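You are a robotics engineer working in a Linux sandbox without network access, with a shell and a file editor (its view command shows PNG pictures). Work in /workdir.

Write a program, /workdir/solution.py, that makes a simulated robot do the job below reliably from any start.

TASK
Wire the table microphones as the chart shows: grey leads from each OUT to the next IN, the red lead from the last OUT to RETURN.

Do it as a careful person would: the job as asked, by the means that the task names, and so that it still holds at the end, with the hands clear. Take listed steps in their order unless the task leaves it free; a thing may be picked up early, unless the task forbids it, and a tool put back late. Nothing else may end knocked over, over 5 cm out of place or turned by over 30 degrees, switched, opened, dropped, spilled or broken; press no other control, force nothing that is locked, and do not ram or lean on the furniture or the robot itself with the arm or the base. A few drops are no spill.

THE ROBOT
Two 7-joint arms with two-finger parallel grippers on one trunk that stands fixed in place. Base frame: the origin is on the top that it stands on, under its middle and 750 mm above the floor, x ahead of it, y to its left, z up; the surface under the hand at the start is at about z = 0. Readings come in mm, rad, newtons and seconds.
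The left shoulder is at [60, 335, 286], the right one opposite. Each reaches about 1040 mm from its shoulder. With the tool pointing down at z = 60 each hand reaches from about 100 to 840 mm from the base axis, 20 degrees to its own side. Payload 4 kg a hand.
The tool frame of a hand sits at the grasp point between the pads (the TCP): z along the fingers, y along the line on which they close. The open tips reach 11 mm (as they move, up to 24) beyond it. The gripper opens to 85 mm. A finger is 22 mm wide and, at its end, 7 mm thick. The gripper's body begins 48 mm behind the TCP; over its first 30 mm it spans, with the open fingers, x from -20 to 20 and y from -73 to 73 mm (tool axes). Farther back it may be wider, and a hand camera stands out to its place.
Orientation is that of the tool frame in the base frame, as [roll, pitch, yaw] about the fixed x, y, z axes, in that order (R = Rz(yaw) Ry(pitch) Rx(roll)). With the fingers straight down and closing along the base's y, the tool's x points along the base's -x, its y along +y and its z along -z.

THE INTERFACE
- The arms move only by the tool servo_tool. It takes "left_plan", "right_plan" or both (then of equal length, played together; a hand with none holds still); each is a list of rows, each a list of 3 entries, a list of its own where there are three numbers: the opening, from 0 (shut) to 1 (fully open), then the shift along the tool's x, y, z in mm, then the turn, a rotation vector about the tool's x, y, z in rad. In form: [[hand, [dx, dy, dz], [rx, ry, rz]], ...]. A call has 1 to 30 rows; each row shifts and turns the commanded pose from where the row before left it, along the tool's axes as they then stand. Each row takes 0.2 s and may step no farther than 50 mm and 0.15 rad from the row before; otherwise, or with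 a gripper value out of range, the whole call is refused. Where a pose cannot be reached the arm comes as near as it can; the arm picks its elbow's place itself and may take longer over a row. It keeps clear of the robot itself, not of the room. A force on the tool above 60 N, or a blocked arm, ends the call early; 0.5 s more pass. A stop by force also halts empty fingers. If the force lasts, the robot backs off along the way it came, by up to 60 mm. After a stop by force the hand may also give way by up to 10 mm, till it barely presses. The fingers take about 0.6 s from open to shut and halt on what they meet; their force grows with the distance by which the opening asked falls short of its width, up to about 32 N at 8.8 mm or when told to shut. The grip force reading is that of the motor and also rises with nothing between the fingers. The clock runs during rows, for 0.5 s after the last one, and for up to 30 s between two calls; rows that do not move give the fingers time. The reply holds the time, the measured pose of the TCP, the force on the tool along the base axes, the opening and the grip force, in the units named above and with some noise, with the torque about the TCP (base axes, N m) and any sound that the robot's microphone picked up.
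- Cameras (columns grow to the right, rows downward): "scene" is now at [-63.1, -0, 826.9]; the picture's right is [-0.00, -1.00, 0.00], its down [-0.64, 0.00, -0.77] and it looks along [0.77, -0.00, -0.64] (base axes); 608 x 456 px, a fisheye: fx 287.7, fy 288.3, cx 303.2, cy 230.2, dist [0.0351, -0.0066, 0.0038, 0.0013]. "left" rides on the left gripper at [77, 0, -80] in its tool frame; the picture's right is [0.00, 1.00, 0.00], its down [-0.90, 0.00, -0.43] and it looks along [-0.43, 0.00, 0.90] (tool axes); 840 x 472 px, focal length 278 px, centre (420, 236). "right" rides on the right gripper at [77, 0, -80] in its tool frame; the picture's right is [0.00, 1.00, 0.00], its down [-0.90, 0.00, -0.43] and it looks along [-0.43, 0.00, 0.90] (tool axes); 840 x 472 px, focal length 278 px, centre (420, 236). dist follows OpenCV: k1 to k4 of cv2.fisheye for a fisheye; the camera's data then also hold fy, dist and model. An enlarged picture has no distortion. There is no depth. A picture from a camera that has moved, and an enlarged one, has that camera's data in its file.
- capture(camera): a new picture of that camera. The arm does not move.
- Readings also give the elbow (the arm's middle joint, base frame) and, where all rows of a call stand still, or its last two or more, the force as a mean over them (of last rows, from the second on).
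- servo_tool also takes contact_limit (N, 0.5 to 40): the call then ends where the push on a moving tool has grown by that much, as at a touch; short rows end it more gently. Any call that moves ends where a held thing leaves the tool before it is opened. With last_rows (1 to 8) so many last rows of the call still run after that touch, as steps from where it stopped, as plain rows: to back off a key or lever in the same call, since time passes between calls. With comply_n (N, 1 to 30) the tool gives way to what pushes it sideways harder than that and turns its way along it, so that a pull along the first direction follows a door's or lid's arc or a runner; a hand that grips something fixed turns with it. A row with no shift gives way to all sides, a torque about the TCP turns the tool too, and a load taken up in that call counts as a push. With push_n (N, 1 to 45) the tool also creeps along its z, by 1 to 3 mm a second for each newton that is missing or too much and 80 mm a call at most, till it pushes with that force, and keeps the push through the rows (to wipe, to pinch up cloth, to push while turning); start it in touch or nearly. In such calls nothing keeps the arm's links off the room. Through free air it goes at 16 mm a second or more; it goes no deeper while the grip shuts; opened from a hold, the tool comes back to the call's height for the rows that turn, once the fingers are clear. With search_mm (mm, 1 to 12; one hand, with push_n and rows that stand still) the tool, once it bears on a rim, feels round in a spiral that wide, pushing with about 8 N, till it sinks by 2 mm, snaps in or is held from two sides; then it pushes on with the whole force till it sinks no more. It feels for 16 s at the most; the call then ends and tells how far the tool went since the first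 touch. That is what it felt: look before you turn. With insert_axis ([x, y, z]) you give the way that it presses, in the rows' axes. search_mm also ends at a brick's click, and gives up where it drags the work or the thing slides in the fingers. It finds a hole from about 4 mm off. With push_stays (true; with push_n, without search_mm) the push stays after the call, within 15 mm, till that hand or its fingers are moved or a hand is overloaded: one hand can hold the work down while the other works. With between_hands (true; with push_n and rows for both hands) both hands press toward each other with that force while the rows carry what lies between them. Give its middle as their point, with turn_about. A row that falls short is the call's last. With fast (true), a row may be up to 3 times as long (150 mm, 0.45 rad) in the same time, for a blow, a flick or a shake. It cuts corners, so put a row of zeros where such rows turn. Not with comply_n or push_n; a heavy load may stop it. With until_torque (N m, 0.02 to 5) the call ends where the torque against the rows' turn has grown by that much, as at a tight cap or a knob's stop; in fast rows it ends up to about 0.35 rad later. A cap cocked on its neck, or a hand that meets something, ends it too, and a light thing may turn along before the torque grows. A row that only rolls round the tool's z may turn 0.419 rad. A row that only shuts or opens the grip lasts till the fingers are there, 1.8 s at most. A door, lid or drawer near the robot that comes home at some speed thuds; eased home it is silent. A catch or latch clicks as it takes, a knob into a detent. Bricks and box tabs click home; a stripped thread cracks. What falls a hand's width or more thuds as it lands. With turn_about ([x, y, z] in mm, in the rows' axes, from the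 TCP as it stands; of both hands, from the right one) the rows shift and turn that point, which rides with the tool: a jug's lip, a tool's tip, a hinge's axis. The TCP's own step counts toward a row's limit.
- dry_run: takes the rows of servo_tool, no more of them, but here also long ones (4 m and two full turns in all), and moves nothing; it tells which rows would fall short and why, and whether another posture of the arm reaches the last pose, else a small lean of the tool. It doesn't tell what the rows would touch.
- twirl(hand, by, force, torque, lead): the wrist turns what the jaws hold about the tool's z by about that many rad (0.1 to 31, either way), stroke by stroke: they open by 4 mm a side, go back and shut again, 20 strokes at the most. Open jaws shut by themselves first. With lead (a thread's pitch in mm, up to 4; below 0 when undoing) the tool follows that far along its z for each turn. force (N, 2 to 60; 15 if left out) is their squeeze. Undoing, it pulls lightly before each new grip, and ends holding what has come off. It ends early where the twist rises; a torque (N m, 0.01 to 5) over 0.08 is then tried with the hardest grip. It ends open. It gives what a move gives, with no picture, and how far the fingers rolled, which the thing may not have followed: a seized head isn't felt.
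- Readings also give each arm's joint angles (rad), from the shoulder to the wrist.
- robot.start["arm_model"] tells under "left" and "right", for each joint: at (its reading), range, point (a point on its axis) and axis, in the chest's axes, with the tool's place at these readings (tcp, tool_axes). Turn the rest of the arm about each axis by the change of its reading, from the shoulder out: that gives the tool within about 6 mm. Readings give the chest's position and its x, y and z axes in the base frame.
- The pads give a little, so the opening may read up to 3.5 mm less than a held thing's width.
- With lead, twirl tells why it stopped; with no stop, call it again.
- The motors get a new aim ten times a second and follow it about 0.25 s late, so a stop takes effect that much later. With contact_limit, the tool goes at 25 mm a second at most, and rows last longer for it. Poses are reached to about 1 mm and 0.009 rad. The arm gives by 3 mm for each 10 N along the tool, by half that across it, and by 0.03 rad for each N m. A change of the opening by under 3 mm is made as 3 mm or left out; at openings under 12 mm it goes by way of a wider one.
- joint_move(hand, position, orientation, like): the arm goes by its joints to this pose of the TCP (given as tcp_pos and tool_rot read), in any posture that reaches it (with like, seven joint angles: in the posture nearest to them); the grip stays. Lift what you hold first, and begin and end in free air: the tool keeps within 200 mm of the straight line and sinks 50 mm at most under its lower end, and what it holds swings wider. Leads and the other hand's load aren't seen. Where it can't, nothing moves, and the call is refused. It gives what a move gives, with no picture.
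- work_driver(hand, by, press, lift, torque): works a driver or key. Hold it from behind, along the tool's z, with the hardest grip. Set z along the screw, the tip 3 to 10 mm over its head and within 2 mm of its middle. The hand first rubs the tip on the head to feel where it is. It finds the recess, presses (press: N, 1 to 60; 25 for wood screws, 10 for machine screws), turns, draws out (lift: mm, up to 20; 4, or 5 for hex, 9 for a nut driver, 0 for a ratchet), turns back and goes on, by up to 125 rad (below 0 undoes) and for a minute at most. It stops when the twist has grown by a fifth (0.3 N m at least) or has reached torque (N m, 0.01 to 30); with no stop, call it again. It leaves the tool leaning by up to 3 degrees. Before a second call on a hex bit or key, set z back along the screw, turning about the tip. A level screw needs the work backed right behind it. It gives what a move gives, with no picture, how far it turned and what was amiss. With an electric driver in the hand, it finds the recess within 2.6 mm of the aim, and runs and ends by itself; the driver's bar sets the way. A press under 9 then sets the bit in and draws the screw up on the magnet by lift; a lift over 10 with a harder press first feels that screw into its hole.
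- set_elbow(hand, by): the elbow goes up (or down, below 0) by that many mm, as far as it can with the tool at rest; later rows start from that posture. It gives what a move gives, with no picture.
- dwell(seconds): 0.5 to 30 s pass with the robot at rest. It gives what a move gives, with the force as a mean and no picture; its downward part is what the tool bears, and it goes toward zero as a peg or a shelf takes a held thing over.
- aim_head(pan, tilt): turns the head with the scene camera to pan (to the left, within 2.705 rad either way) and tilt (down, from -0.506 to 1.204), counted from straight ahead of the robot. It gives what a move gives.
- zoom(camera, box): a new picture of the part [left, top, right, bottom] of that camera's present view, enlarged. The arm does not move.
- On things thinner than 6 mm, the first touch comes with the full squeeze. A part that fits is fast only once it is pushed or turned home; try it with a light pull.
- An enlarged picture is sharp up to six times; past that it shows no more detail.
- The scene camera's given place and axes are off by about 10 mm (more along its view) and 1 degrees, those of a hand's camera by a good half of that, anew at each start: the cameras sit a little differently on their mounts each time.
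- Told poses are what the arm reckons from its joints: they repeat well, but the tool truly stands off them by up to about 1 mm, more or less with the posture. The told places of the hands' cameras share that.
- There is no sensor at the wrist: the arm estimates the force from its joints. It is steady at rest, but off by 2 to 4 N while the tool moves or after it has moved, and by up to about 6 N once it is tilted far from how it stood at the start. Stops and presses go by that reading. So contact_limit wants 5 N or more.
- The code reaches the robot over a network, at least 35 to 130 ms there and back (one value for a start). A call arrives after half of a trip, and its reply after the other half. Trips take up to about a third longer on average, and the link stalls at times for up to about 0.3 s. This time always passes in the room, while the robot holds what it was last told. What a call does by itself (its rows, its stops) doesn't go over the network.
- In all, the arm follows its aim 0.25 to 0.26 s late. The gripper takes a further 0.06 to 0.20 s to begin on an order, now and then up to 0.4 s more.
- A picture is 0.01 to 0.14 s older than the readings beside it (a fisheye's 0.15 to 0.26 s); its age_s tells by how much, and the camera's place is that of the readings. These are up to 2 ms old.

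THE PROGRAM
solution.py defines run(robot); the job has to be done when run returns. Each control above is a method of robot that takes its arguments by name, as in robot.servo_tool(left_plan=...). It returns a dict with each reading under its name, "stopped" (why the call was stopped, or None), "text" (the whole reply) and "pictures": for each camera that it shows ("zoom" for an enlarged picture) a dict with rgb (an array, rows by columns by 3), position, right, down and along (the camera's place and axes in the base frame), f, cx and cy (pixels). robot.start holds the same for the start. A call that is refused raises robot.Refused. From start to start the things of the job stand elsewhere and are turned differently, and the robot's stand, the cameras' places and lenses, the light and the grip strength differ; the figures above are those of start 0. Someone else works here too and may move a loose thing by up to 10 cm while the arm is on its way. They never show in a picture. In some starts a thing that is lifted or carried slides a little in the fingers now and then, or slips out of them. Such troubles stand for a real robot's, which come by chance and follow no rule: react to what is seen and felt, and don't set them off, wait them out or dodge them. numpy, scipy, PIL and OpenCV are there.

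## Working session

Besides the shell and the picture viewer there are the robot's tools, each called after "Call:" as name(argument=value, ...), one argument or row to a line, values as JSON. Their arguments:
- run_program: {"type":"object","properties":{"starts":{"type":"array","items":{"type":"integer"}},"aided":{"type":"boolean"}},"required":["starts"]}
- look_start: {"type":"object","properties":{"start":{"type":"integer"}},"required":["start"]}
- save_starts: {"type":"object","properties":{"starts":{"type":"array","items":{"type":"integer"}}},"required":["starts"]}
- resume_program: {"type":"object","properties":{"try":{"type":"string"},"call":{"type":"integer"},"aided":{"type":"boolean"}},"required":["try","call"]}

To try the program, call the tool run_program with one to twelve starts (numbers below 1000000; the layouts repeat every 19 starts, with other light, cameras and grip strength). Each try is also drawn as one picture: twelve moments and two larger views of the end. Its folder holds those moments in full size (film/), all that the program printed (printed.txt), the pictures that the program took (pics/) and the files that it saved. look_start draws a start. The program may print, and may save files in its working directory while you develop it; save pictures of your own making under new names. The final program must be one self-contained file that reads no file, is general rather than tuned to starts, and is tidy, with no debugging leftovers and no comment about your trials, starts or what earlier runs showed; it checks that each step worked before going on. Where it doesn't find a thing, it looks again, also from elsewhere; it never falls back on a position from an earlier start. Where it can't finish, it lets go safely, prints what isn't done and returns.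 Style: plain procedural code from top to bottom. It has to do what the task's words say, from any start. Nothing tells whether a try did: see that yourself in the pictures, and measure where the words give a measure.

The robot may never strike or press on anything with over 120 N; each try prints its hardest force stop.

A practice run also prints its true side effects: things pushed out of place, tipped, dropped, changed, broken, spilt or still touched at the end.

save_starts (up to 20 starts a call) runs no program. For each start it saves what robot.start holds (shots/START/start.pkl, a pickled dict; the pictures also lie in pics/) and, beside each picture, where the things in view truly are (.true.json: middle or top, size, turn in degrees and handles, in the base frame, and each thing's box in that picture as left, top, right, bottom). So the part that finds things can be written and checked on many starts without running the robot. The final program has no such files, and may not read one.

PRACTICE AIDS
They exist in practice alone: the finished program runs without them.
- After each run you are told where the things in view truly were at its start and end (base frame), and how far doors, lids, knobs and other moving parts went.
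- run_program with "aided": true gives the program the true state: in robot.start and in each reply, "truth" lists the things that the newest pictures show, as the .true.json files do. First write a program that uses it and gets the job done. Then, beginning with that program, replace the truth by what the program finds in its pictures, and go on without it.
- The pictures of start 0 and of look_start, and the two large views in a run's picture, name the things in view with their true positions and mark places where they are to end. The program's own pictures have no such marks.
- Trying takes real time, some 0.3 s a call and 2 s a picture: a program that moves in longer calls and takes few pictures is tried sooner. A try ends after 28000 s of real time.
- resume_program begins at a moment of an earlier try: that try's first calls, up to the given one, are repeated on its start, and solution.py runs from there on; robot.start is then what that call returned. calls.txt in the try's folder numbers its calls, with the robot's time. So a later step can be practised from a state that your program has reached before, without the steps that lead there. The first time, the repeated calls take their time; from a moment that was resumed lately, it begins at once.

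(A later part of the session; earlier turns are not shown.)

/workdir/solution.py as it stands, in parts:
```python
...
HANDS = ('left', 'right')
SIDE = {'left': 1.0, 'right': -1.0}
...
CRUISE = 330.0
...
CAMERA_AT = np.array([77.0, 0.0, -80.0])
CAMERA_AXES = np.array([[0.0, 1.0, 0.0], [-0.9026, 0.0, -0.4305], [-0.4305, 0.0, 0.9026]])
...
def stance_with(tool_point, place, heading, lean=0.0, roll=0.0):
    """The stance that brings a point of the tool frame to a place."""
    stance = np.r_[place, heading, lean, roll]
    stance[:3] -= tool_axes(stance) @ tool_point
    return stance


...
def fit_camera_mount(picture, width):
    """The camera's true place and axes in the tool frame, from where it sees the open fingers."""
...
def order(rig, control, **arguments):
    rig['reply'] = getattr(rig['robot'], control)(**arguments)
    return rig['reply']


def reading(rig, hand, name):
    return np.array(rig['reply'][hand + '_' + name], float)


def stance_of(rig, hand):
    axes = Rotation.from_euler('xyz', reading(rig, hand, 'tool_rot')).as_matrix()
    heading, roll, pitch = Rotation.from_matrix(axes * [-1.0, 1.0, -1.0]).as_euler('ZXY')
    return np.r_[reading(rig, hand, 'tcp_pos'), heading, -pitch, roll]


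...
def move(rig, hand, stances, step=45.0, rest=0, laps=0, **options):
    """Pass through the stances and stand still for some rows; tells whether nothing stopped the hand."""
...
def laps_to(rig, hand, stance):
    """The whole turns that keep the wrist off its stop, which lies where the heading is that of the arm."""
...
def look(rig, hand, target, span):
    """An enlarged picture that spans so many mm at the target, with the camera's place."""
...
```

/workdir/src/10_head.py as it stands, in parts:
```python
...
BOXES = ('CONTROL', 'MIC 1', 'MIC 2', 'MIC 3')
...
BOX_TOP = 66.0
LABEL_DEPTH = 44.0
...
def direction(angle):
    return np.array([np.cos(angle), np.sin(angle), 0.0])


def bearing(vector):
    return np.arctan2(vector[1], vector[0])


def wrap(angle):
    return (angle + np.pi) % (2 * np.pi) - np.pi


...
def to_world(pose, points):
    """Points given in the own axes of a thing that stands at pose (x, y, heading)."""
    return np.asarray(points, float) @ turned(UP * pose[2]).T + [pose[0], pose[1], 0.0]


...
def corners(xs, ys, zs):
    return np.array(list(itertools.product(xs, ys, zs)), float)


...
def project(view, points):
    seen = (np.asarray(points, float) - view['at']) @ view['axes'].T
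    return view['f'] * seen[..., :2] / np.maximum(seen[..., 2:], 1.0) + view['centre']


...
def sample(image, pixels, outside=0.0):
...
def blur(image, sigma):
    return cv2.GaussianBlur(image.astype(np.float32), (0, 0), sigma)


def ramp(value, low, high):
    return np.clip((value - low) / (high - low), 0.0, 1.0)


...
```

View /workdir/pics/b.png

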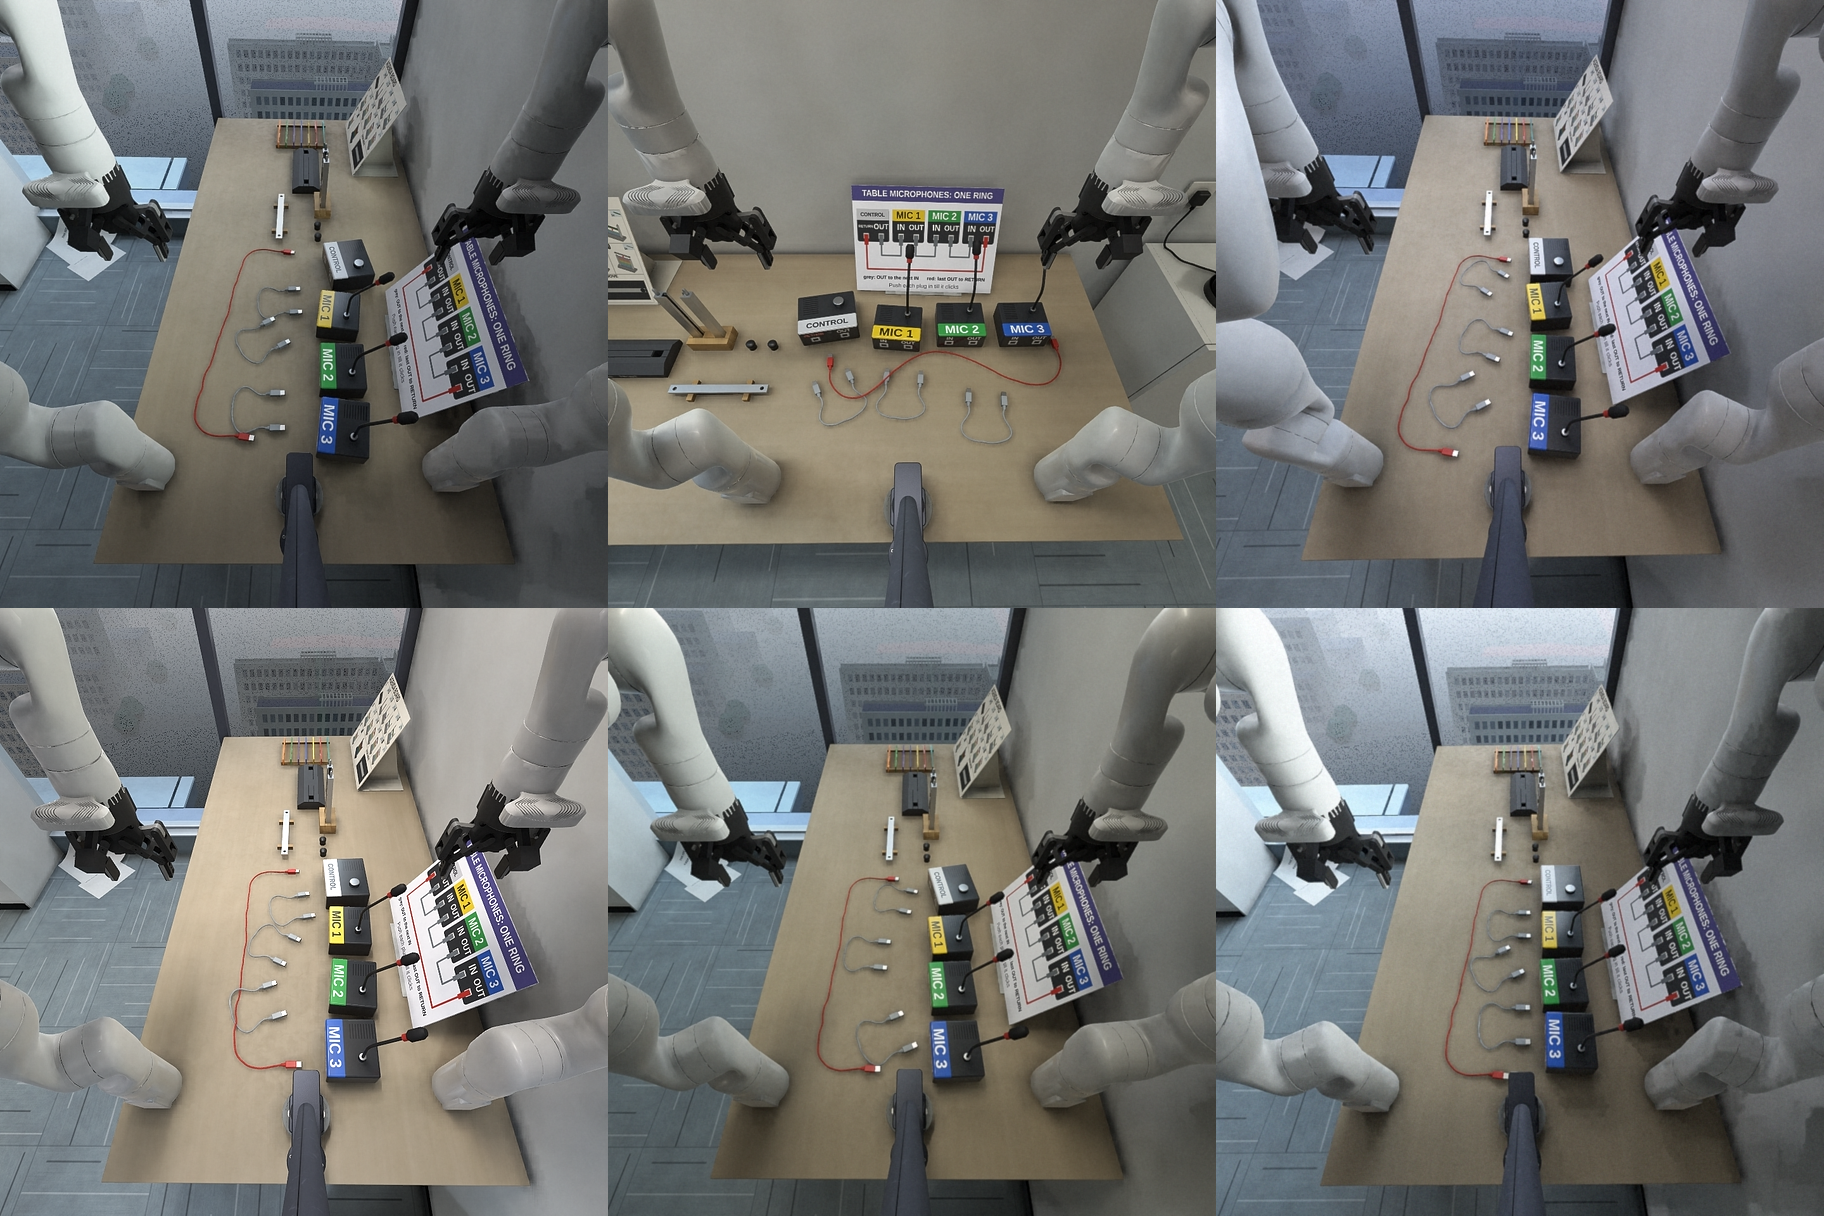

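```bash
cd /workdir && cat > src/20_row.py <<'E'


# ---------------------------------------------------------------- finding the boxes

def grid(pose, xs, ys, height):
    """Points of a level plane, with rows along the pose's heading and columns to its left."""
    return to_world(pose, corners(xs, ys, [height])).reshape(len(xs), len(ys), 3)


def log_colours(view):
    return np.log(blur(view['rgb'], 0.8) + 8.0)


def against_table(colours, table):
    """Brightness, blueness and greenness of log colours, each counted from the table's."""
    red, green, blue = np.moveaxis(colours - table, -1, 0)
    return (red + green + blue) / 3, blue - red, green - (red + blue) / 2


def label_likeness(name, light, blue, green):
    if name == 'MIC 1':
        return ramp(-blue, 0.1, 0.45) * ramp(green, 0.05, 0.2)
    if name == 'MIC 2':
        return ramp(green, 0.12, 0.3) * ramp(blue, 0.1, 0.35)
    if name == 'MIC 3':
        return ramp(blue, 0.6, 0.95) * ramp(green, -0.25, -0.1)
    return ramp(light, -0.25, 0.05) * ramp(blue, 0.1, 0.2) * ramp(-blue, -0.7, -0.5)


def find_row(view):
    """Rough poses of the four boxes from the three coloured labels, or None."""
    step = 3.0
    points = grid((0, 0, 0), np.arange(-100, 950, step), np.arange(-750, 750, step), BOX_TOP)
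    colours = sample(log_colours(view), project(view, points), np.nan)
    near = np.hypot(points[..., 0] - 400, points[..., 1]) < 300
    measures = np.nan_to_num(against_table(colours, np.nanmedian(colours[near], 0)))
    labels = []
    for name in BOXES[1:]:
        mask = cv2.morphologyEx(np.uint8(label_likeness(name, *measures) > 0.5), cv2.MORPH_CLOSE, np.ones((5, 5)))
        count, parts = cv2.connectedComponents(mask)
        blobs = [points[parts == part, :2] for part in range(1, count)]
        labels.append([(blob.mean(0), len(blob) * step ** 2) for blob in blobs if 1500 < len(blob) * step ** 2 < 9000])
    best = None
    for (first, size_1), (second, size_2), (third, size_3) in itertools.product(*labels):
        gaps = np.linalg.norm([second - first, third - second], axis=1)
        bend = abs(wrap(bearing(second - first) - bearing(third - second)))
        merit = (size_1 + size_2 + size_3) * (1.5 - bend)
        if 135 < gaps.min() and gaps.max() < 290 and bend < 1.0 and (best is None or merit > best[0]):
            best = merit, [first + 0.54 * (first - third), first, second, third], bearing(third - first) + np.pi / 2
    if best is None:
        return None
    return {name: np.r_[place - direction(best[2])[:2] * LABEL_DEPTH / 2, best[2]] for name, place in zip(BOXES, best[1])}
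E
cat > dev/common.py <<'E'
import json,glob,pickle,cv2,numpy as np,sys
np.set_printoptions(precision=2,suppress=True,linewidth=200)
for f in sorted(glob.glob('/workdir/src/*.py')): exec(compile(open(f).read(),f,'exec'))
def load(p):
    d=json.load(open(p[:-4]+'.json'))
    return dict(at=np.array(d['position']),axes=np.array([d['right'],d['down'],d['along']]),f=d['f'],centre=np.array([d['cx'],d['cy']])-.5,rgb=cv2.imread(p)[:,:,::-1].copy())
def truth(s):
    seen={}
    for c in ['scene','left','right']:
        for t in json.load(open(f'/workdir/shots/{s%19}/pics/000_{c}.true.json'))['things']:
            seen[(t['name'],tuple(t['centre']))]=t
    boxes={};plugs=[]
    for t in seen.values():
        if 'yaw' not in t: continue
        h=np.radians(t['yaw']+90)
        for n,k in zip(BOXES,('contr','yellow','green','blue')):
            if t['name'].startswith(k): boxes[n]=np.r_[(np.array(t['centre'])-(65 if k=='contr' else 82.5)*direction(h))[:2],wrap(h)]
        if 'plug' in t['name']: plugs.append((t['name'].split()[0],np.r_[t['centre'][:2],wrap(h)]))
    return boxes,plugs
def tile(name,ims,c,w=None):
    if w: ims=[cv2.resize(i,(w,int(i.shape[0]*w/i.shape[1])),interpolation=cv2.INTER_AREA) for i in ims]
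    H=max(i.shape[0] for i in ims);W=max(i.shape[1] for i in ims)
    ims=[np.pad(i if i.ndim==3 else np.dstack([i]*3),((0,H-i.shape[0]),(0,W-i.shape[1]),(0,0))) for i in ims]
    while len(ims)%c: ims.append(np.zeros_like(ims[0]))
    cv2.imwrite(name,np.vstack([np.hstack(ims[i:i+c]) for i in range(0,len(ims),c)])[:,:,::-1])
E
cat > dev/t_row.py <<'E'
exec(open('/workdir/dev/common.py').read())
for s in range(10):
    v=load(glob.glob(f'runs/010_start{s}/pics/*_zoom.png')[0]); B,_=truth(s)
    r=find_row(v)
    print(s,r and [(r[n]-B[n])[:2].round().tolist() for n in B],r and r['MIC 1'][2].round(2),end=' ')
    P=grid((0,0,0),np.arange(200,600,5),np.arange(-200,200,5),0); C=log_colours(v); t=np.median(sample(C,project(v,P)).reshape(-1,3),0)
    if r:
      for n in BOXES:
        m=np.array(against_table(sample(C,project(v,grid(r[n],np.arange(10,35,3),np.arange(-50,50,3),66))),t)).reshape(3,-1)
        print(np.median(m,1),end='')
    print()
E
python dev/t_row.py
```

```text
0 [[9.0, 2.0], [-28.0, 13.0], [7.0, 5.0]] -1.57 [-0.15  0.02 -0.02][ 0.23 -0.34  0.12][0.17 0.25 0.3 ][ 0.12  0.67 -0.11]
1 [[-25.0, 13.0], [3.0, 7.0], [-42.0, 33.0]] -1.54 [-0.45  0.   -0.02][ 0.08 -0.34  0.2 ][0.05 0.26 0.26][ 0.03  0.64 -0.1 ]
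2 [[-4.0, 5.0], [-3.0, 5.0], [-43.0, 15.0], [-6.0, 6.0]] 0.04 [-0.81  0.14 -0.05][-0.03 -0.96  0.42][0.18 0.36 0.26][ 0.14  0.74 -0.11]
3 [[36.0, 27.0], [25.0, 21.0], [44.0, 37.0]] -1.56 [ 0.42  0.23 -0.04][ 0.14 -0.48  0.21][0.1  0.25 0.26][ 0.08  0.63 -0.12]
4 [[-9.0, -11.0], [-19.0, -9.0], [-10.0, -10.0]] 4.65 [ 0.32  0.23 -0.04][-0.04 -0.46  0.28][-0.03  0.29  0.28][-0.02  0.62 -0.1 ]
5 None None 
6 [[-10.0, 7.0], [-7.0, 2.0], [10.0, -3.0]] 4.68 [ 0.39  0.3  -0.05][ 0.1  -0.5   0.21][0.12 0.31 0.25][ 0.05  0.73 -0.13]
7 None None 
8 [[-17.0, -4.0], [-16.0, -6.0], [-34.0, 31.0]] -1.52 [ 0.02  0.04 -0.02][ 0.1  -0.54  0.23][0.06 0.28 0.28][ 0.04  0.7  -0.12]
9 None None 
```

```bash
cd /workdir && cat > dev/t_row2.py <<'E'
exec(open('/workdir/dev/common.py').read())
ims=[]
for s in (1,2,3,5,7,9):
    v=load(glob.glob(f'runs/010_start{s}/pics/*_zoom.png')[0])
    points = grid((0, 0, 0), np.arange(-100, 950, 3), np.arange(-750, 750, 3), BOX_TOP)
    colours = sample(log_colours(v), project(v, points), np.nan)
    near = np.hypot(points[..., 0] - 400, points[..., 1]) < 300
    m = np.nan_to_num(against_table(colours, np.nanmedian(colours[near], 0)))
    ims+=[sample(v['rgb'],project(v,points)),np.uint8(255*np.dstack([label_likeness(n,*m) for n in BOXES[1:]]))]
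tile('pics/a.png',[i[::-1,::-1] for i in ims],4,420)
E
python dev/t_row2.py
```

```text
(no output)
```

View /workdir/pics/a.png

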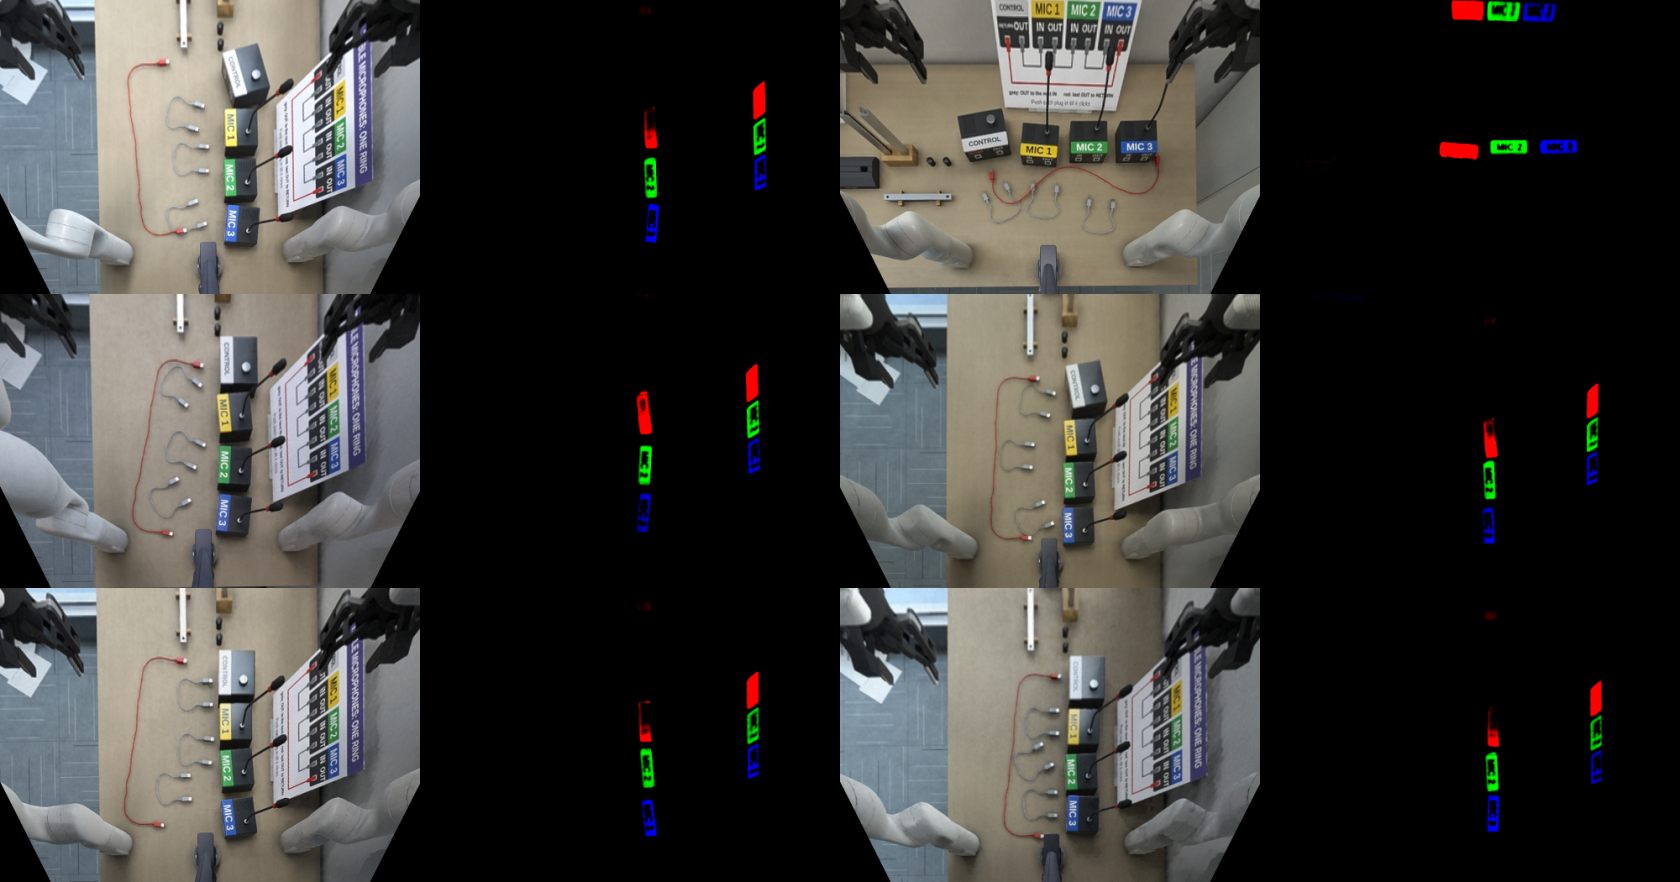

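```bash
cd /workdir && python - <<'E'
s=open('src/20_row.py').read()
a=s.index('def label_likeness')
s=s[:a]+'''def label_likeness(name, light, blue, green):
    if name == 'MIC 1':
        return ramp(-blue, -0.05, 0.2) * ramp(green, 0.03, 0.1)
    if name == 'MIC 2':
        return ramp(green, 0.05, 0.18) * ramp(blue, 0.05, 0.2)
    if name == 'MIC 3':
        return ramp(blue, 0.42, 0.65) * ramp(green, -0.25, -0.17)
    return ramp(light, -0.25, 0.05) * ramp(blue, 0.1, 0.2) * ramp(-blue, -0.55, -0.4)


def peaks(score, radius, least):
    """Indices of the local maxima of a map, the highest first."""
    tops = np.argwhere((score >= cv2.dilate(score, np.ones((2 * radius + 1,) * 2))) & (score > least))
    return [tuple(top) for top in tops[np.argsort(-score[tuple(tops.T)])]]


def find_row(view):
    """Rough poses of the boxes from the nearest row of three coloured labels; the chart's lie farther off."""
    points = grid((0, 0, 0), np.arange(-100, 950, 3), np.arange(-750, 750, 3), BOX_TOP)
    colours = sample(log_colours(view), project(view, points), np.nan)
    near = np.hypot(points[..., 0] - 400, points[..., 1]) < 300
    measures = np.nan_to_num(against_table(colours, np.nanmedian(colours[near], 0)))
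    labels = [[points[top][:2] for top in peaks(blur(label_likeness(name, *measures), 11), 25, 0.12)[:6]]
              for name in BOXES[1:]]
    rows = []
    for first, second, third in itertools.product(*labels):
        gaps = np.linalg.norm([second - first, third - second], axis=1)
        if 110 < gaps.min() and gaps.max() < 290 and gaps.sum() > 280 and (second - first) @ (third - second) > 0:
            rows.append([first + 0.54 * (first - third), first, second, third])
    if not rows:
        return None
    row = min(rows, key=lambda places: np.linalg.norm(places[1:], axis=1).sum())
    heading = bearing(row[3] - row[1]) + np.pi / 2
    return {name: np.r_[place - direction(heading)[:2] * LABEL_DEPTH / 2, heading] for name, place in zip(BOXES, row)}
'''
open('src/20_row.py','w').write(s)
E
python dev/t_row.py | cut -c1-90
cat > dev/e8.py <<'E'

import pickle
LOG = []
def run(robot):
    rig = {'robot': robot, 'reply': robot.start, 'opening': {'left': 1.0, 'right': 1.0}, 'mount': {}}
    for hand in HANDS:
        s = stance_of(rig, hand)
        up = s.copy(); up[2] = max(s[2], CRUISE)
        move(rig, hand, [up, np.array([330, SIDE[hand] * 280, 400, 0, 0, 0])])
    order(rig, 'aim_head', pan=0.0, tilt=1.0)
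    pic = robot.zoom(camera='scene', box=[104, 60, 504, 360])['pictures']['zoom']
    v = dict(at=np.array(pic['position']), axes=np.array([pic['right'], pic['down'], pic['along']]), f=pic['f'], centre=np.array([pic['cx'], pic['cy']]) - .5, rgb=pic['rgb'])
    LOG.append(dict(tag='scene', view=v))
    B = find_row(v)
    P = np.array(list(B.values()))
    h = P[0, 2]
    row = P.mean(0)
    hand = 'left'
    top = np.r_[to_world(row, [-200, 0, CRUISE]), h, 0, 0]
    move(rig, hand, [top], laps=laps_to(rig, hand, top))
    move(rig, hand, [np.r_[to_world(row, [-200, 0, 90]), h, 0, 0]], rest=2)
    pic = robot.zoom(camera=hand, box=[220, 230, 620, 455])['pictures']['zoom']
    LOG.append(dict(tag='fingers', pic=pic, w=float(reading(rig, hand, 'grip_width'))))
    m = fit_camera_mount(pic, float(reading(rig, hand, 'grip_width')))
    out = [m and m[0].round()]
    rig['mount'][hand] = m or (CAMERA_AT, CAMERA_AXES)
    for k, side in enumerate((170, -170, 0)):
        s = stance_with(CAMERA_AT, to_world(row, [-250, side, 400 if k < 2 else 300]), h, 0.15)
        move(rig, hand, [s], rest=2)
        e = stance_of(rig, hand)
        out += [int(np.linalg.norm((e - s)[:3])), reading(rig, hand, 'joint angles')[6].round(1)]
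        v = look(rig, hand, to_world(row, [-115, side, 0]), 760 if k < 2 else 620)
        LOG.append(dict(tag='survey', view=v))
    print(*out)
    pickle.dump(dict(log=LOG, boxes=B, row=row), open('log.pkl', 'wb'))
E
cat src/*.py dev/e8.py > solution.py && python -c "import solution"
```

```text
0 [[5.0, 4.0], [-8.0, 11.0], [-2.0, 7.0]] 4.7 [-0.24  0.02 -0.02][ 0.31 -0.33  0.12][0.13 
1 [[-9.0, 14.0], [-1.0, 9.0], [-10.0, 32.0]] -1.55 [-0.31  0.09 -0.04][ 0.12 -0.34  0.2 ][
2 [[-5.0, 2.0], [-2.0, 2.0], [-44.0, 19.0], [-7.0, 7.0]] 0.04 [-0.82  0.13 -0.05][-0.03 -0
3 [[39.0, 28.0], [22.0, 24.0], [56.0, 36.0]] 4.71 [ 0.42  0.23 -0.04][ 0.15 -0.46  0.2 ][0
4 [[-12.0, -9.0], [-7.0, -9.0], [-21.0, -9.0]] 4.65 [ 0.25  0.25 -0.04][-0.07 -0.39  0.25]
5 [[-17.0, 2.0], [-25.0, 5.0], [-18.0, 4.0]] 4.69 [ 0.35  0.26 -0.05][ 0.15 -0.55  0.23][0
6 [[-10.0, 7.0], [-10.0, 2.0], [13.0, -4.0]] 4.68 [ 0.4   0.3  -0.05][ 0.1  -0.5   0.21][0
7 [[-33.0, 23.0], [-7.0, 17.0], [-29.0, 31.0]] -1.52 [ 0.44  0.18 -0.04][ 0.23 -0.29  0.13
8 [[-16.0, -4.0], [-17.0, -4.0], [-30.0, 31.0]] -1.53 [ 0.03  0.04 -0.02][ 0.11 -0.53  0.2
9 [[-45.0, 2.0], [-25.0, -5.0], [-65.0, 7.0]] 4.71 [ 0.56  0.23 -0.04][ 0.29 -0.36  0.14][
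```

Call:
run_program(
  starts=[0,2],
)

```text
start 0: the program ran to its end; ended at 23 s after 14 calls; force stops 0; side effects: none; picture: runs/011_start0/film.png
truly, at the start (base frame, mm): short grey lead middle [541.0, 98.0, 3.0]; grey plug middle [591.0, 24.0, 7.0], turned -176.0 degrees; grey plug middle [501.0, 18.0, 7.0], turned -176.0 degrees; short grey lead middle [387.0, 139.0, 3.0]; grey plug middle [466.0, 96.0, 7.0], turned -149.0 degrees; grey plug middle [389.0, 49.0, 7.0], turned -149.0 degrees; short grey lead middle [200.0, 137.0, 3.0]; grey plug middle [243.0, 61.0, 7.0], turned -178.0 degrees; grey plug middle [153.0, 58.0, 7.0], turned -178.0 degrees; long red lead middle [459.0, 207.0, 2.0]; red plug middle [754.0, 43.0, 7.0], turned 172.0 degrees; red plug middle [130.0, 131.0, 7.0], turned 172.0 degrees; green table microphone middle [296.0, -133.0, 126.0], turned 179.0 degrees; yellow table microphone middle [467.0, -134.0, 126.0], turned 172.0 degrees; wiring chart middle [376.0, -333.0, 133.0], turned 179.0 degrees; blue table microphone middle [138.0, -127.0, 126.0], turned 173.0 degrees
truly, at the end (base frame, mm): short grey lead middle [541.0, 98.0, 3.0]; grey plug middle [591.0, 24.0, 7.0], turned -176.0 degrees; grey plug middle [501.0, 18.0, 7.0], turned -176.0 degrees; short grey lead middle [387.0, 139.0, 3.0]; grey plug middle [466.0, 96.0, 7.0], turned -149.0 degrees; grey plug middle [389.0, 49.0, 7.0], turned -149.0 degrees; short grey lead middle [200.0, 137.0, 3.0]; grey plug middle [243.0, 61.0, 7.0], turned -178.0 degrees; grey plug middle [153.0, 58.0, 7.0], turned -178.0 degrees; long red lead middle [459.0, 207.0, 2.0]; red plug middle [754.0, 43.0, 7.0], turned 172.0 degrees; red plug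 middle [130.0, 131.0, 7.0], turned 172.0 degrees; wiring chart middle [376.0, -333.0, 133.0], turned 179.0 degrees; yellow table microphone middle [467.0, -134.0, 126.0], turned 172.0 degrees; green table microphone middle [296.0, -133.0, 126.0], turned 179.0 degrees; blue table microphone middle [138.0, -127.0, 126.0], turned 173.0 degrees
[ 79.  -4. -83.] 1 -2.0 1 -2.1 0 -2.1

start 2: the program ran to its end; ended at 20 s after 13 calls; force stops 0; side effects: none; picture: runs/011_start2/film.png
truly, at the start (base frame, mm): short grey lead middle [227.0, 162.0, 3.0]; grey plug middle [278.0, 235.0, 7.0], turned -65.0 degrees; grey plug middle [316.0, 153.0, 7.0], turned -65.0 degrees; short grey lead middle [233.0, 18.0, 3.0]; grey plug middle [314.0, 56.0, 7.0], turned -95.0 degrees; grey plug middle [306.0, -34.0, 7.0], turned -95.0 degrees; short grey lead middle [172.0, -191.0, 3.0]; grey plug middle [254.0, -156.0, 7.0], turned -97.0 degrees; grey plug middle [244.0, -245.0, 7.0], turned -97.0 degrees; long red lead middle [328.0, -108.0, 4.0]; red plug middle [360.0, 210.0, 7.0], turned -85.0 degrees; red plug middle [418.0, -417.0, 7.0], turned -85.0 degrees; green table microphone middle [488.0, -147.0, 126.0], turned -90.0 degrees; blue table microphone middle [488.0, -322.0, 126.0], turned -89.0 degrees; control unit middle [488.0, 225.0, 39.0], turned -80.0 degrees; yellow table microphone middle [477.0, 24.0, 126.0], turned -95.0 degrees
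truly, at the end (base frame, mm): short grey lead middle [227.0, 162.0, 3.0]; grey plug middle [278.0, 235.0, 7.0], turned -65.0 degrees; grey plug middle [316.0, 153.0, 7.0], turned -65.0 degrees; short grey lead middle [233.0, 18.0, 3.0]; grey plug middle [314.0, 56.0, 7.0], turned -95.0 degrees; grey plug middle [306.0, -34.0, 7.0], turned -95.0 degrees; short grey lead middle [172.0, -191.0, 3.0]; grey plug middle [254.0, -156.0, 7.0], turned -97.0 degrees; grey plug middle [244.0, -245.0, 7.0], turned -97.0 degrees; long red lead middle [328.0, -108.0, 4.0]; red plug middle [360.0, 210.0, 7.0], turned -85.0 degrees; red plug middle [418.0, -417.0, 7.0], turned -85.0 degrees; yellow table microphone middle [477.0, 24.0, 126.0], turned -95.0 degrees; green table microphone middle [488.0, -147.0, 126.0], turned -90.0 degrees; blue table microphone middle [488.0, -322.0, 126.0], turned -89.0 degrees; control unit middle [488.0, 225.0, 39.0], turned -80.0 degrees
[ 75.  -4. -83.] 0 2.3 2 1.5 0 1.4
```

```bash
cd /workdir && python - <<'E'
exec(open('/workdir/dev/common.py').read())
ims=[l['view']['rgb'] for s in (0,2) for l in pickle.load(open(f'runs/011_start{s}/log.pkl','rb'))['log'] if l['tag']=='survey']
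tile('pics/a.png',[ims[i] for i in (0,3,1,4,2,5)],2)
E
```

```text
(no output)
```

View /workdir/pics/a.png

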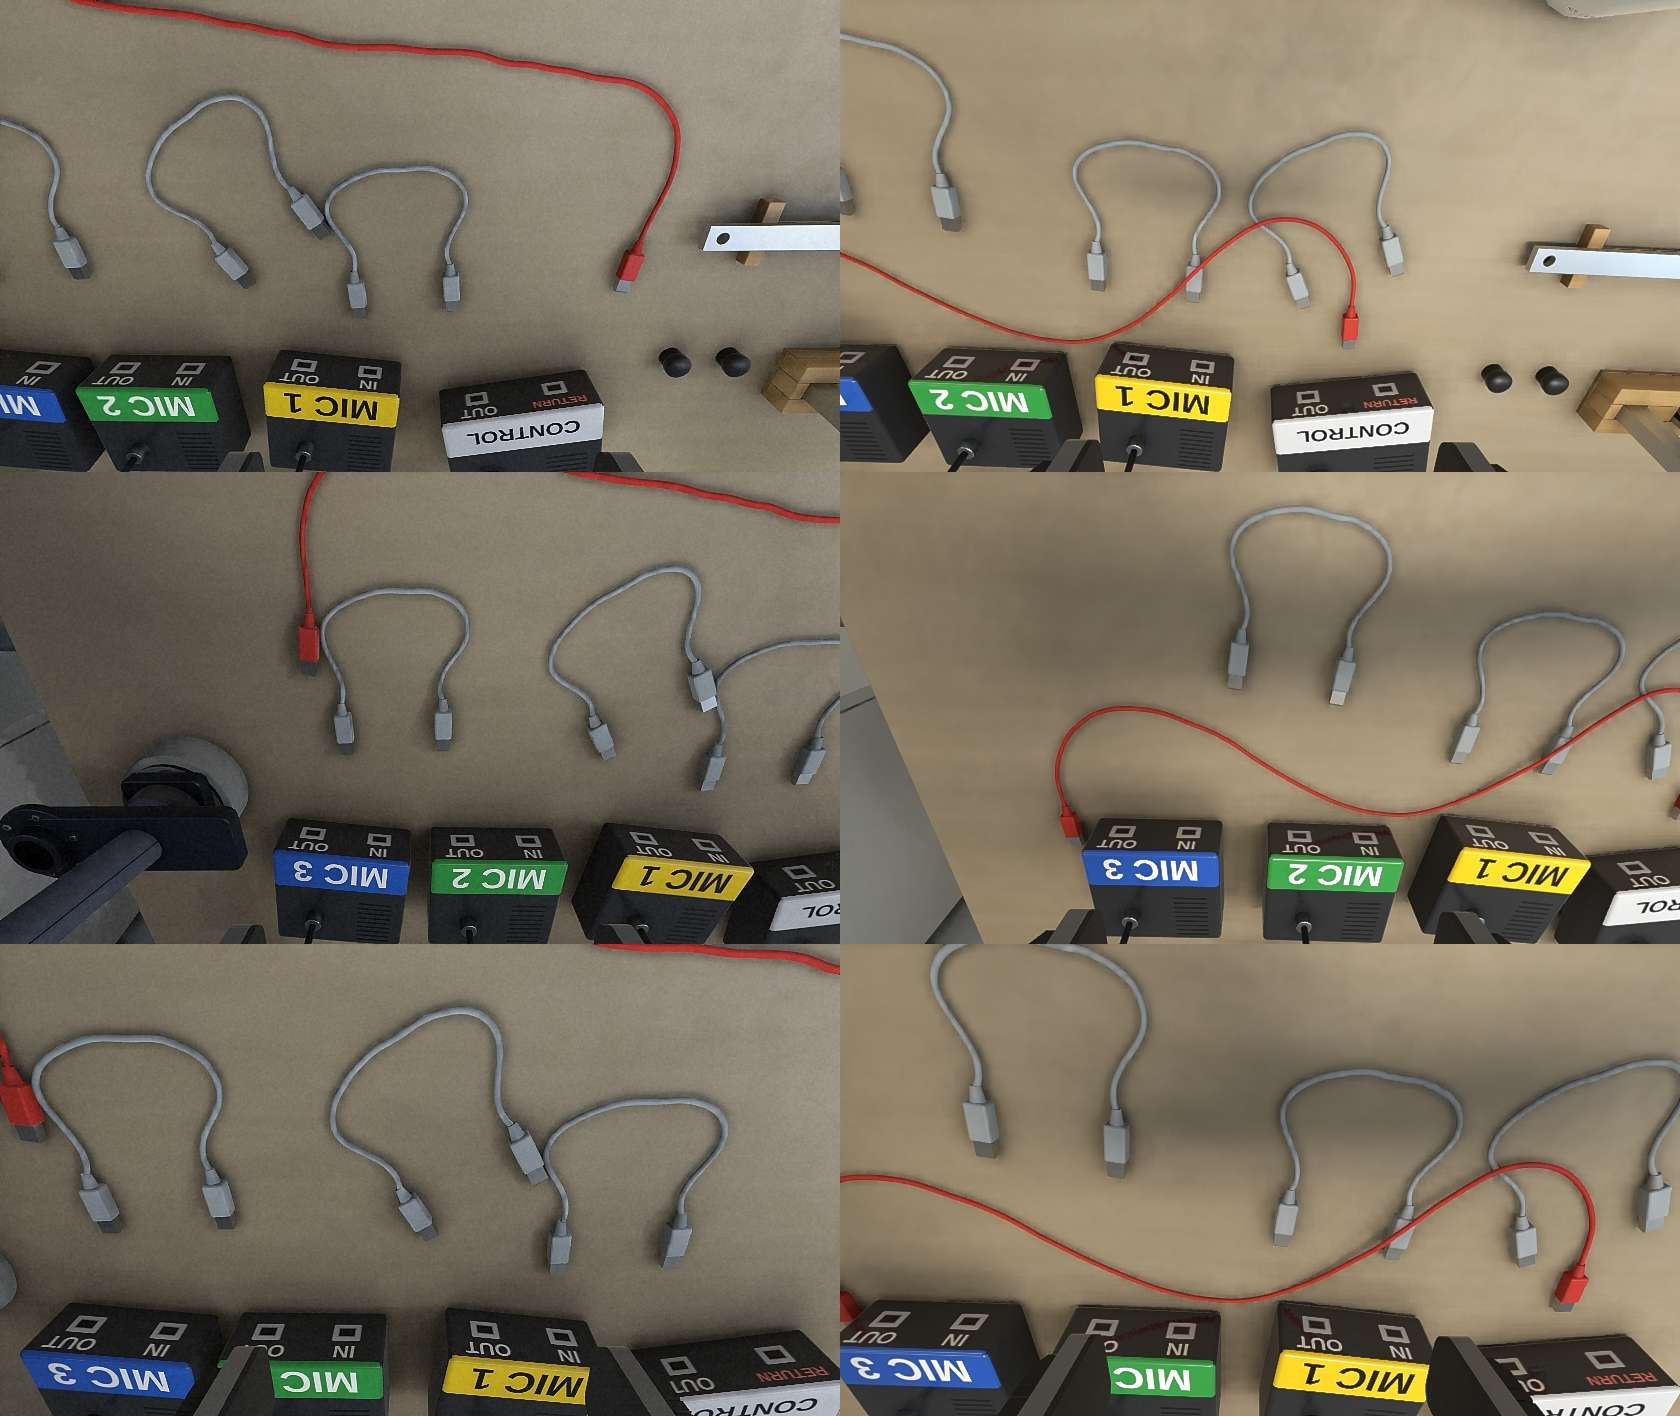

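Call:
run_program(
  starts=[6,10,11,13,15,16],
  aided=true,
)

```text
start 6: the program ran to its end; ended at 23 s after 14 calls; force stops 0; side effects: none; picture: runs/012_start6/film.png
truly, at the start (base frame, mm): short grey lead middle [583.0, 114.0, 3.0]; grey plug middle [618.0, 32.0, 7.0], turned 173.0 degrees; grey plug middle [529.0, 43.0, 7.0], turned 173.0 degrees; short grey lead middle [452.0, 141.0, 4.0]; grey plug middle [454.0, 49.0, 7.0], turned 153.0 degrees; grey plug middle [378.0, 97.0, 7.0], turned 153.0 degrees; short grey lead middle [258.0, 80.0, 3.0]; grey plug middle [300.0, 1.0, 7.0], turned 178.0 degrees; grey plug middle [210.0, 5.0, 7.0], turned 178.0 degrees; long red lead middle [383.0, 159.0, 3.0]; red plug middle [687.0, 17.0, 7.0], turned 176.0 degrees; red plug middle [58.0, 58.0, 7.0], turned 176.0 degrees; yellow table microphone middle [475.0, -151.0, 126.0], turned 176.0 degrees; wiring chart middle [400.0, -335.0, 133.0], turned 180.0 degrees; green table microphone middle [320.0, -131.0, 126.0], turned -177.0 degrees; control unit middle [645.0, -129.0, 39.0], turned -175.0 degrees
truly, at the end (base frame, mm): short grey lead middle [583.0, 114.0, 3.0]; grey plug middle [618.0, 32.0, 7.0], turned 173.0 degrees; grey plug middle [529.0, 43.0, 7.0], turned 173.0 degrees; short grey lead middle [452.0, 141.0, 4.0]; grey plug middle [454.0, 49.0, 7.0], turned 153.0 degrees; grey plug middle [378.0, 97.0, 7.0], turned 153.0 degrees; short grey lead middle [258.0, 80.0, 3.0]; grey plug middle [300.0, 1.0, 7.0], turned 178.0 degrees; grey plug middle [210.0, 5.0, 7.0], turned 178.0 degrees; long red lead middle [383.0, 159.0, 3.0]; red plug middle [687.0, 17.0, 7.0], turned 176.0 degrees; red plug middle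 [58.0, 58.0, 7.0], turned 176.0 degrees; green table microphone middle [320.0, -131.0, 126.0], turned -177.0 degrees; wiring chart middle [400.0, -335.0, 133.0], turned 180.0 degrees; yellow table microphone middle [475.0, -151.0, 126.0], turned 176.0 degrees; blue table microphone middle [148.0, -136.0, 126.0], turned 179.0 degrees
[ 83.   3. -76.] 0 -2.0 1 -2.2 0 -2.1

start 10: the program ran to its end; ended at 25 s after 14 calls; force stops 0; side effects: none; picture: runs/012_start10/film.png
truly, at the start (base frame, mm): short grey lead middle [529.0, 96.0, 5.0]; grey plug middle [593.0, 34.0, 7.0], turned -157.0 degrees; grey plug middle [510.0, -1.0, 7.0], turned -157.0 degrees; short grey lead middle [440.0, 173.0, 3.0]; grey plug middle [474.0, 91.0, 7.0], turned 172.0 degrees; grey plug middle [385.0, 102.0, 7.0], turned 172.0 degrees; short grey lead middle [278.0, 162.0, 4.0]; grey plug middle [295.0, 74.0, 7.0], turned 161.0 degrees; grey plug middle [210.0, 104.0, 7.0], turned 162.0 degrees; long red lead middle [479.0, 99.0, 2.0]; red plug middle [787.0, -39.0, 7.0], turned 177.0 degrees; red plug middle [158.0, -5.0, 7.0], turned 177.0 degrees; yellow table microphone middle [470.0, -141.0, 126.0], turned 172.0 degrees; wiring chart middle [405.0, -334.0, 133.0], turned -179.0 degrees; green table microphone middle [303.0, -138.0, 126.0], turned 180.0 degrees; control unit middle [668.0, -127.0, 39.0], turned 179.0 degrees
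truly, at the end (base frame, mm): short grey lead middle [529.0, 96.0, 5.0]; grey plug middle [593.0, 34.0, 7.0], turned -157.0 degrees; grey plug middle [510.0, -1.0, 7.0], turned -157.0 degrees; short grey lead middle [440.0, 173.0, 3.0]; grey plug middle [474.0, 91.0, 7.0], turned 172.0 degrees; grey plug middle [385.0, 102.0, 7.0], turned 172.0 degrees; short grey lead middle [278.0, 162.0, 4.0]; grey plug middle [295.0, 74.0, 7.0], turned 161.0 degrees; grey plug middle [210.0, 104.0, 7.0], turned 162.0 degrees; long red lead middle [479.0, 99.0, 2.0]; red plug middle [787.0, -39.0, 7.0], turned 177.0 degrees; red plug middle [158.0, -5.0, 7.0], turned 177.0 degrees; wiring chart middle [405.0, -334.0, 133.0], turned -179.0 degrees; green table microphone middle [303.0, -138.0, 126.0], turned 180.0 degrees; yellow table microphone middle [470.0, -141.0, 126.0], turned 172.0 degrees; blue table microphone middle [136.0, -136.0, 126.0], turned -176.0 degrees
[ 79.   4. -94.] 0 -2.2 0 -2.1 1 -2.3

start 11: the program ran to its end; ended at 18 s after 13 calls; force stops 0; side effects: none; picture: runs/012_start11/film.png
truly, at the start (base frame, mm): short grey lead middle [217.0, 106.0, 4.0]; grey plug middle [279.0, 166.0, 7.0], turned -82.0 degrees; grey plug middle [309.0, 57.0, 7.0], turned -97.0 degrees; short grey lead middle [247.0, -37.0, 5.0]; grey plug middle [324.0, 10.0, 7.0], turned -88.0 degrees; grey plug middle [325.0, -84.0, 7.0], turned -91.0 degrees; short grey lead middle [237.0, -161.0, 6.0]; grey plug middle [324.0, -132.0, 7.0], turned -99.0 degrees; grey plug middle [303.0, -218.0, 7.0], turned -99.0 degrees; long red lead middle [265.0, 30.0, 2.0]; red plug middle [416.0, 333.0, 7.0], turned -95.0 degrees; red plug middle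 [363.0, -295.0, 7.0], turned -95.0 degrees; blue table microphone middle [492.0, -297.0, 126.0], turned -93.0 degrees; control unit middle [462.0, 221.0, 39.0], turned -90.0 degrees; green table microphone middle [483.0, -122.0, 126.0], turned -94.0 degrees; yellow table microphone middle [496.0, 31.0, 126.0], turned -90.0 degrees
truly, at the end (base frame, mm): short grey lead middle [217.0, 106.0, 4.0]; grey plug middle [279.0, 166.0, 7.0], turned -82.0 degrees; grey plug middle [309.0, 57.0, 7.0], turned -97.0 degrees; short grey lead middle [247.0, -37.0, 5.0]; grey plug middle [324.0, 10.0, 7.0], turned -88.0 degrees; grey plug middle [325.0, -84.0, 7.0], turned -91.0 degrees; short grey lead middle [237.0, -161.0, 6.0]; grey plug middle [324.0, -132.0, 7.0], turned -99.0 degrees; grey plug middle [303.0, -218.0, 7.0], turned -99.0 degrees; long red lead middle [265.0, 30.0, 2.0]; red plug middle [416.0, 333.0, 7.0], turned -95.0 degrees; red plug middle [363.0, -295.0, 7.0], turned -95.0 degrees; green table microphone middle [483.0, -122.0, 126.0], turned -94.0 degrees; yellow table microphone middle [496.0, 31.0, 126.0], turned -90.0 degrees; blue table microphone middle [492.0, -297.0, 126.0], turned -93.0 degrees; control unit middle [462.0, 221.0, 39.0], turned -90.0 degrees
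[ 79.  -3. -94.] 2 2.3 1 1.6 0 1.5

start 13: the program ran to its end; ended at 23 s after 14 calls; force stops 0; side effects: none; picture: runs/012_start13/film.png
truly, at the start (base frame, mm): short grey lead middle [688.0, 66.0, 3.0]; grey plug middle [723.0, -16.0, 7.0], turned 173.0 degrees; grey plug middle [634.0, -5.0, 7.0], turned 173.0 degrees; short grey lead middle [491.0, 91.0, 3.0]; grey plug middle [550.0, 24.0, 7.0], turned -168.0 degrees; grey plug middle [462.0, 6.0, 7.0], turned -168.0 degrees; short grey lead middle [363.0, 121.0, 3.0]; grey plug middle [371.0, 32.0, 7.0], turned 155.0 degrees; grey plug middle [289.0, 69.0, 7.0], turned 156.0 degrees; long red lead middle [506.0, 185.0, 2.0]; red plug middle [820.0, 62.0, 7.0], turned 180.0 degrees; red plug middle [190.0, 65.0, 7.0], turned 180.0 degrees; yellow table microphone middle [515.0, -138.0, 126.0], turned 176.0 degrees; green table microphone middle [352.0, -141.0, 126.0], turned -176.0 degrees; wiring chart middle [564.0, -335.0, 133.0], turned -179.0 degrees; blue table microphone middle [176.0, -142.0, 126.0], turned 174.0 degrees
truly, at the end (base frame, mm): short grey lead middle [688.0, 66.0, 3.0]; grey plug middle [723.0, -16.0, 7.0], turned 173.0 degrees; grey plug middle [634.0, -5.0, 7.0], turned 173.0 degrees; short grey lead middle [491.0, 91.0, 3.0]; grey plug middle [550.0, 24.0, 7.0], turned -168.0 degrees; grey plug middle [462.0, 6.0, 7.0], turned -168.0 degrees; short grey lead middle [363.0, 121.0, 3.0]; grey plug middle [371.0, 32.0, 7.0], turned 155.0 degrees; grey plug middle [289.0, 69.0, 7.0], turned 156.0 degrees; long red lead middle [506.0, 185.0, 2.0]; red plug middle [820.0, 62.0, 7.0], turned 180.0 degrees; red plug middle [190.0, 65.0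, 7.0], turned 180.0 degrees; green table microphone middle [352.0, -141.0, 126.0], turned -176.0 degrees; yellow table microphone middle [515.0, -138.0, 126.0], turned 176.0 degrees; wiring chart middle [564.0, -335.0, 133.0], turned -179.0 degrees; blue table microphone middle [176.0, -142.0, 126.0], turned 174.0 degrees
[ 76.  -3. -73.] 1 -2.1 0 -2.2 0 -2.2

start 15: the program ran to its end; ended at 20 s after 13 calls; force stops 0; side effects: none; picture: runs/012_start15/film.png
truly, at the start (base frame, mm): short grey lead middle [272.0, 95.0, 3.0]; grey plug middle [346.0, 127.0, 7.0], turned -86.0 degrees; grey plug middle [353.0, 37.0, 7.0], turned -88.0 degrees; short grey lead middle [188.0, 3.0, 3.0]; grey plug middle [274.0, 31.0, 7.0], turned -102.0 degrees; grey plug middle [252.0, -60.0, 7.0], turned -104.0 degrees; short grey lead middle [232.0, -207.0, 5.0]; grey plug middle [305.0, -178.0, 7.0], turned -103.0 degrees; grey plug middle [311.0, -255.0, 7.0], turned -94.0 degrees; long red lead middle [234.0, -93.0, 3.0]; red plug middle [346.0, 224.0, 7.0], turned -88.0 degrees; red plug middle [360.0, -406.0, 7.0], turned -91.0 degrees; green table microphone middle [478.0, -146.0, 126.0], turned -96.0 degrees; blue table microphone middle [485.0, -311.0, 126.0], turned -85.0 degrees; yellow table microphone middle [493.0, 32.0, 126.0], turned -91.0 degrees; control unit middle [471.0, 204.0, 39.0], turned -99.0 degrees
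truly, at the end (base frame, mm): short grey lead middle [272.0, 95.0, 3.0]; grey plug middle [346.0, 127.0, 7.0], turned -86.0 degrees; grey plug middle [353.0, 37.0, 7.0], turned -88.0 degrees; short grey lead middle [188.0, 3.0, 3.0]; grey plug middle [274.0, 31.0, 7.0], turned -102.0 degrees; grey plug middle [252.0, -60.0, 7.0], turned -104.0 degrees; short grey lead middle [232.0, -207.0, 5.0]; grey plug middle [305.0, -178.0, 7.0], turned -103.0 degrees; grey plug middle [311.0, -255.0, 7.0], turned -94.0 degrees; long red lead middle [234.0, -93.0, 3.0]; red plug middle [346.0, 224.0, 7.0], turned -88.0 degrees; red plug middle [360.0, -406.0, 7.0], turned -91.0 degrees; green table microphone middle [478.0, -146.0, 126.0], turned -96.0 degrees; yellow table microphone middle [493.0, 32.0, 126.0], turned -91.0 degrees; blue table microphone middle [485.0, -311.0, 126.0], turned -85.0 degrees; control unit middle [471.0, 204.0, 39.0], turned -99.0 degrees
[ 69.   3. -77.] 1 2.2 1 1.6 1 1.5

start 16: the program ran to its end; ended at 24 s after 14 calls; force stops 0; side effects: none; picture: runs/012_start16/film.png
truly, at the start (base frame, mm): short grey lead middle [571.0, 117.0, 3.0]; grey plug middle [633.0, 52.0, 7.0], turned -166.0 degrees; grey plug middle [545.0, 31.0, 7.0], turned -166.0 degrees; short grey lead middle [380.0, 91.0, 4.0]; grey plug middle [460.0, 62.0, 7.0], turned -141.0 degrees; grey plug middle [399.0, 0.0, 7.0], turned -141.0 degrees; short grey lead middle [306.0, 63.0, 4.0]; grey plug middle [337.0, -16.0, 7.0], turned 169.0 degrees; grey plug middle [248.0, -11.0, 7.0], turned 170.0 degrees; long red lead middle [523.0, 205.0, 2.0]; red plug middle [805.0, 18.0, 7.0], turned 168.0 degrees; red plug middle [190.0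, 154.0, 7.0], turned 168.0 degrees; wiring chart middle [405.0, -337.0, 133.0], turned -179.0 degrees; yellow table microphone middle [469.0, -132.0, 126.0], turned 172.0 degrees; green table microphone middle [303.0, -138.0, 126.0], turned 180.0 degrees; control unit middle [664.0, -110.0, 39.0], turned -177.0 degrees
truly, at the end (base frame, mm): short grey lead middle [571.0, 117.0, 3.0]; grey plug middle [633.0, 52.0, 7.0], turned -166.0 degrees; grey plug middle [545.0, 31.0, 7.0], turned -166.0 degrees; short grey lead middle [380.0, 91.0, 4.0]; grey plug middle [460.0, 62.0, 7.0], turned -141.0 degrees; grey plug middle [399.0, 0.0, 7.0], turned -141.0 degrees; short grey lead middle [306.0, 63.0, 4.0]; grey plug middle [337.0, -16.0, 7.0], turned 169.0 degrees; grey plug middle [248.0, -11.0, 7.0], turned 170.0 degrees; long red lead middle [523.0, 205.0, 2.0]; red plug middle [805.0, 18.0, 7.0], turned 168.0 degrees; red plug middle [190.0, 154.0, 7.0], turned 168.0 degrees; green table microphone middle [303.0, -138.0, 126.0], turned 180.0 degrees; wiring chart middle [405.0, -337.0, 133.0], turned -179.0 degrees; yellow table microphone middle [469.0, -132.0, 126.0], turned 172.0 degrees; blue table microphone middle [116.0, -148.0, 126.0], turned 176.0 degrees
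[ 78.   2. -87.] 1 -1.7 0 -2.8 0 -1.9
```

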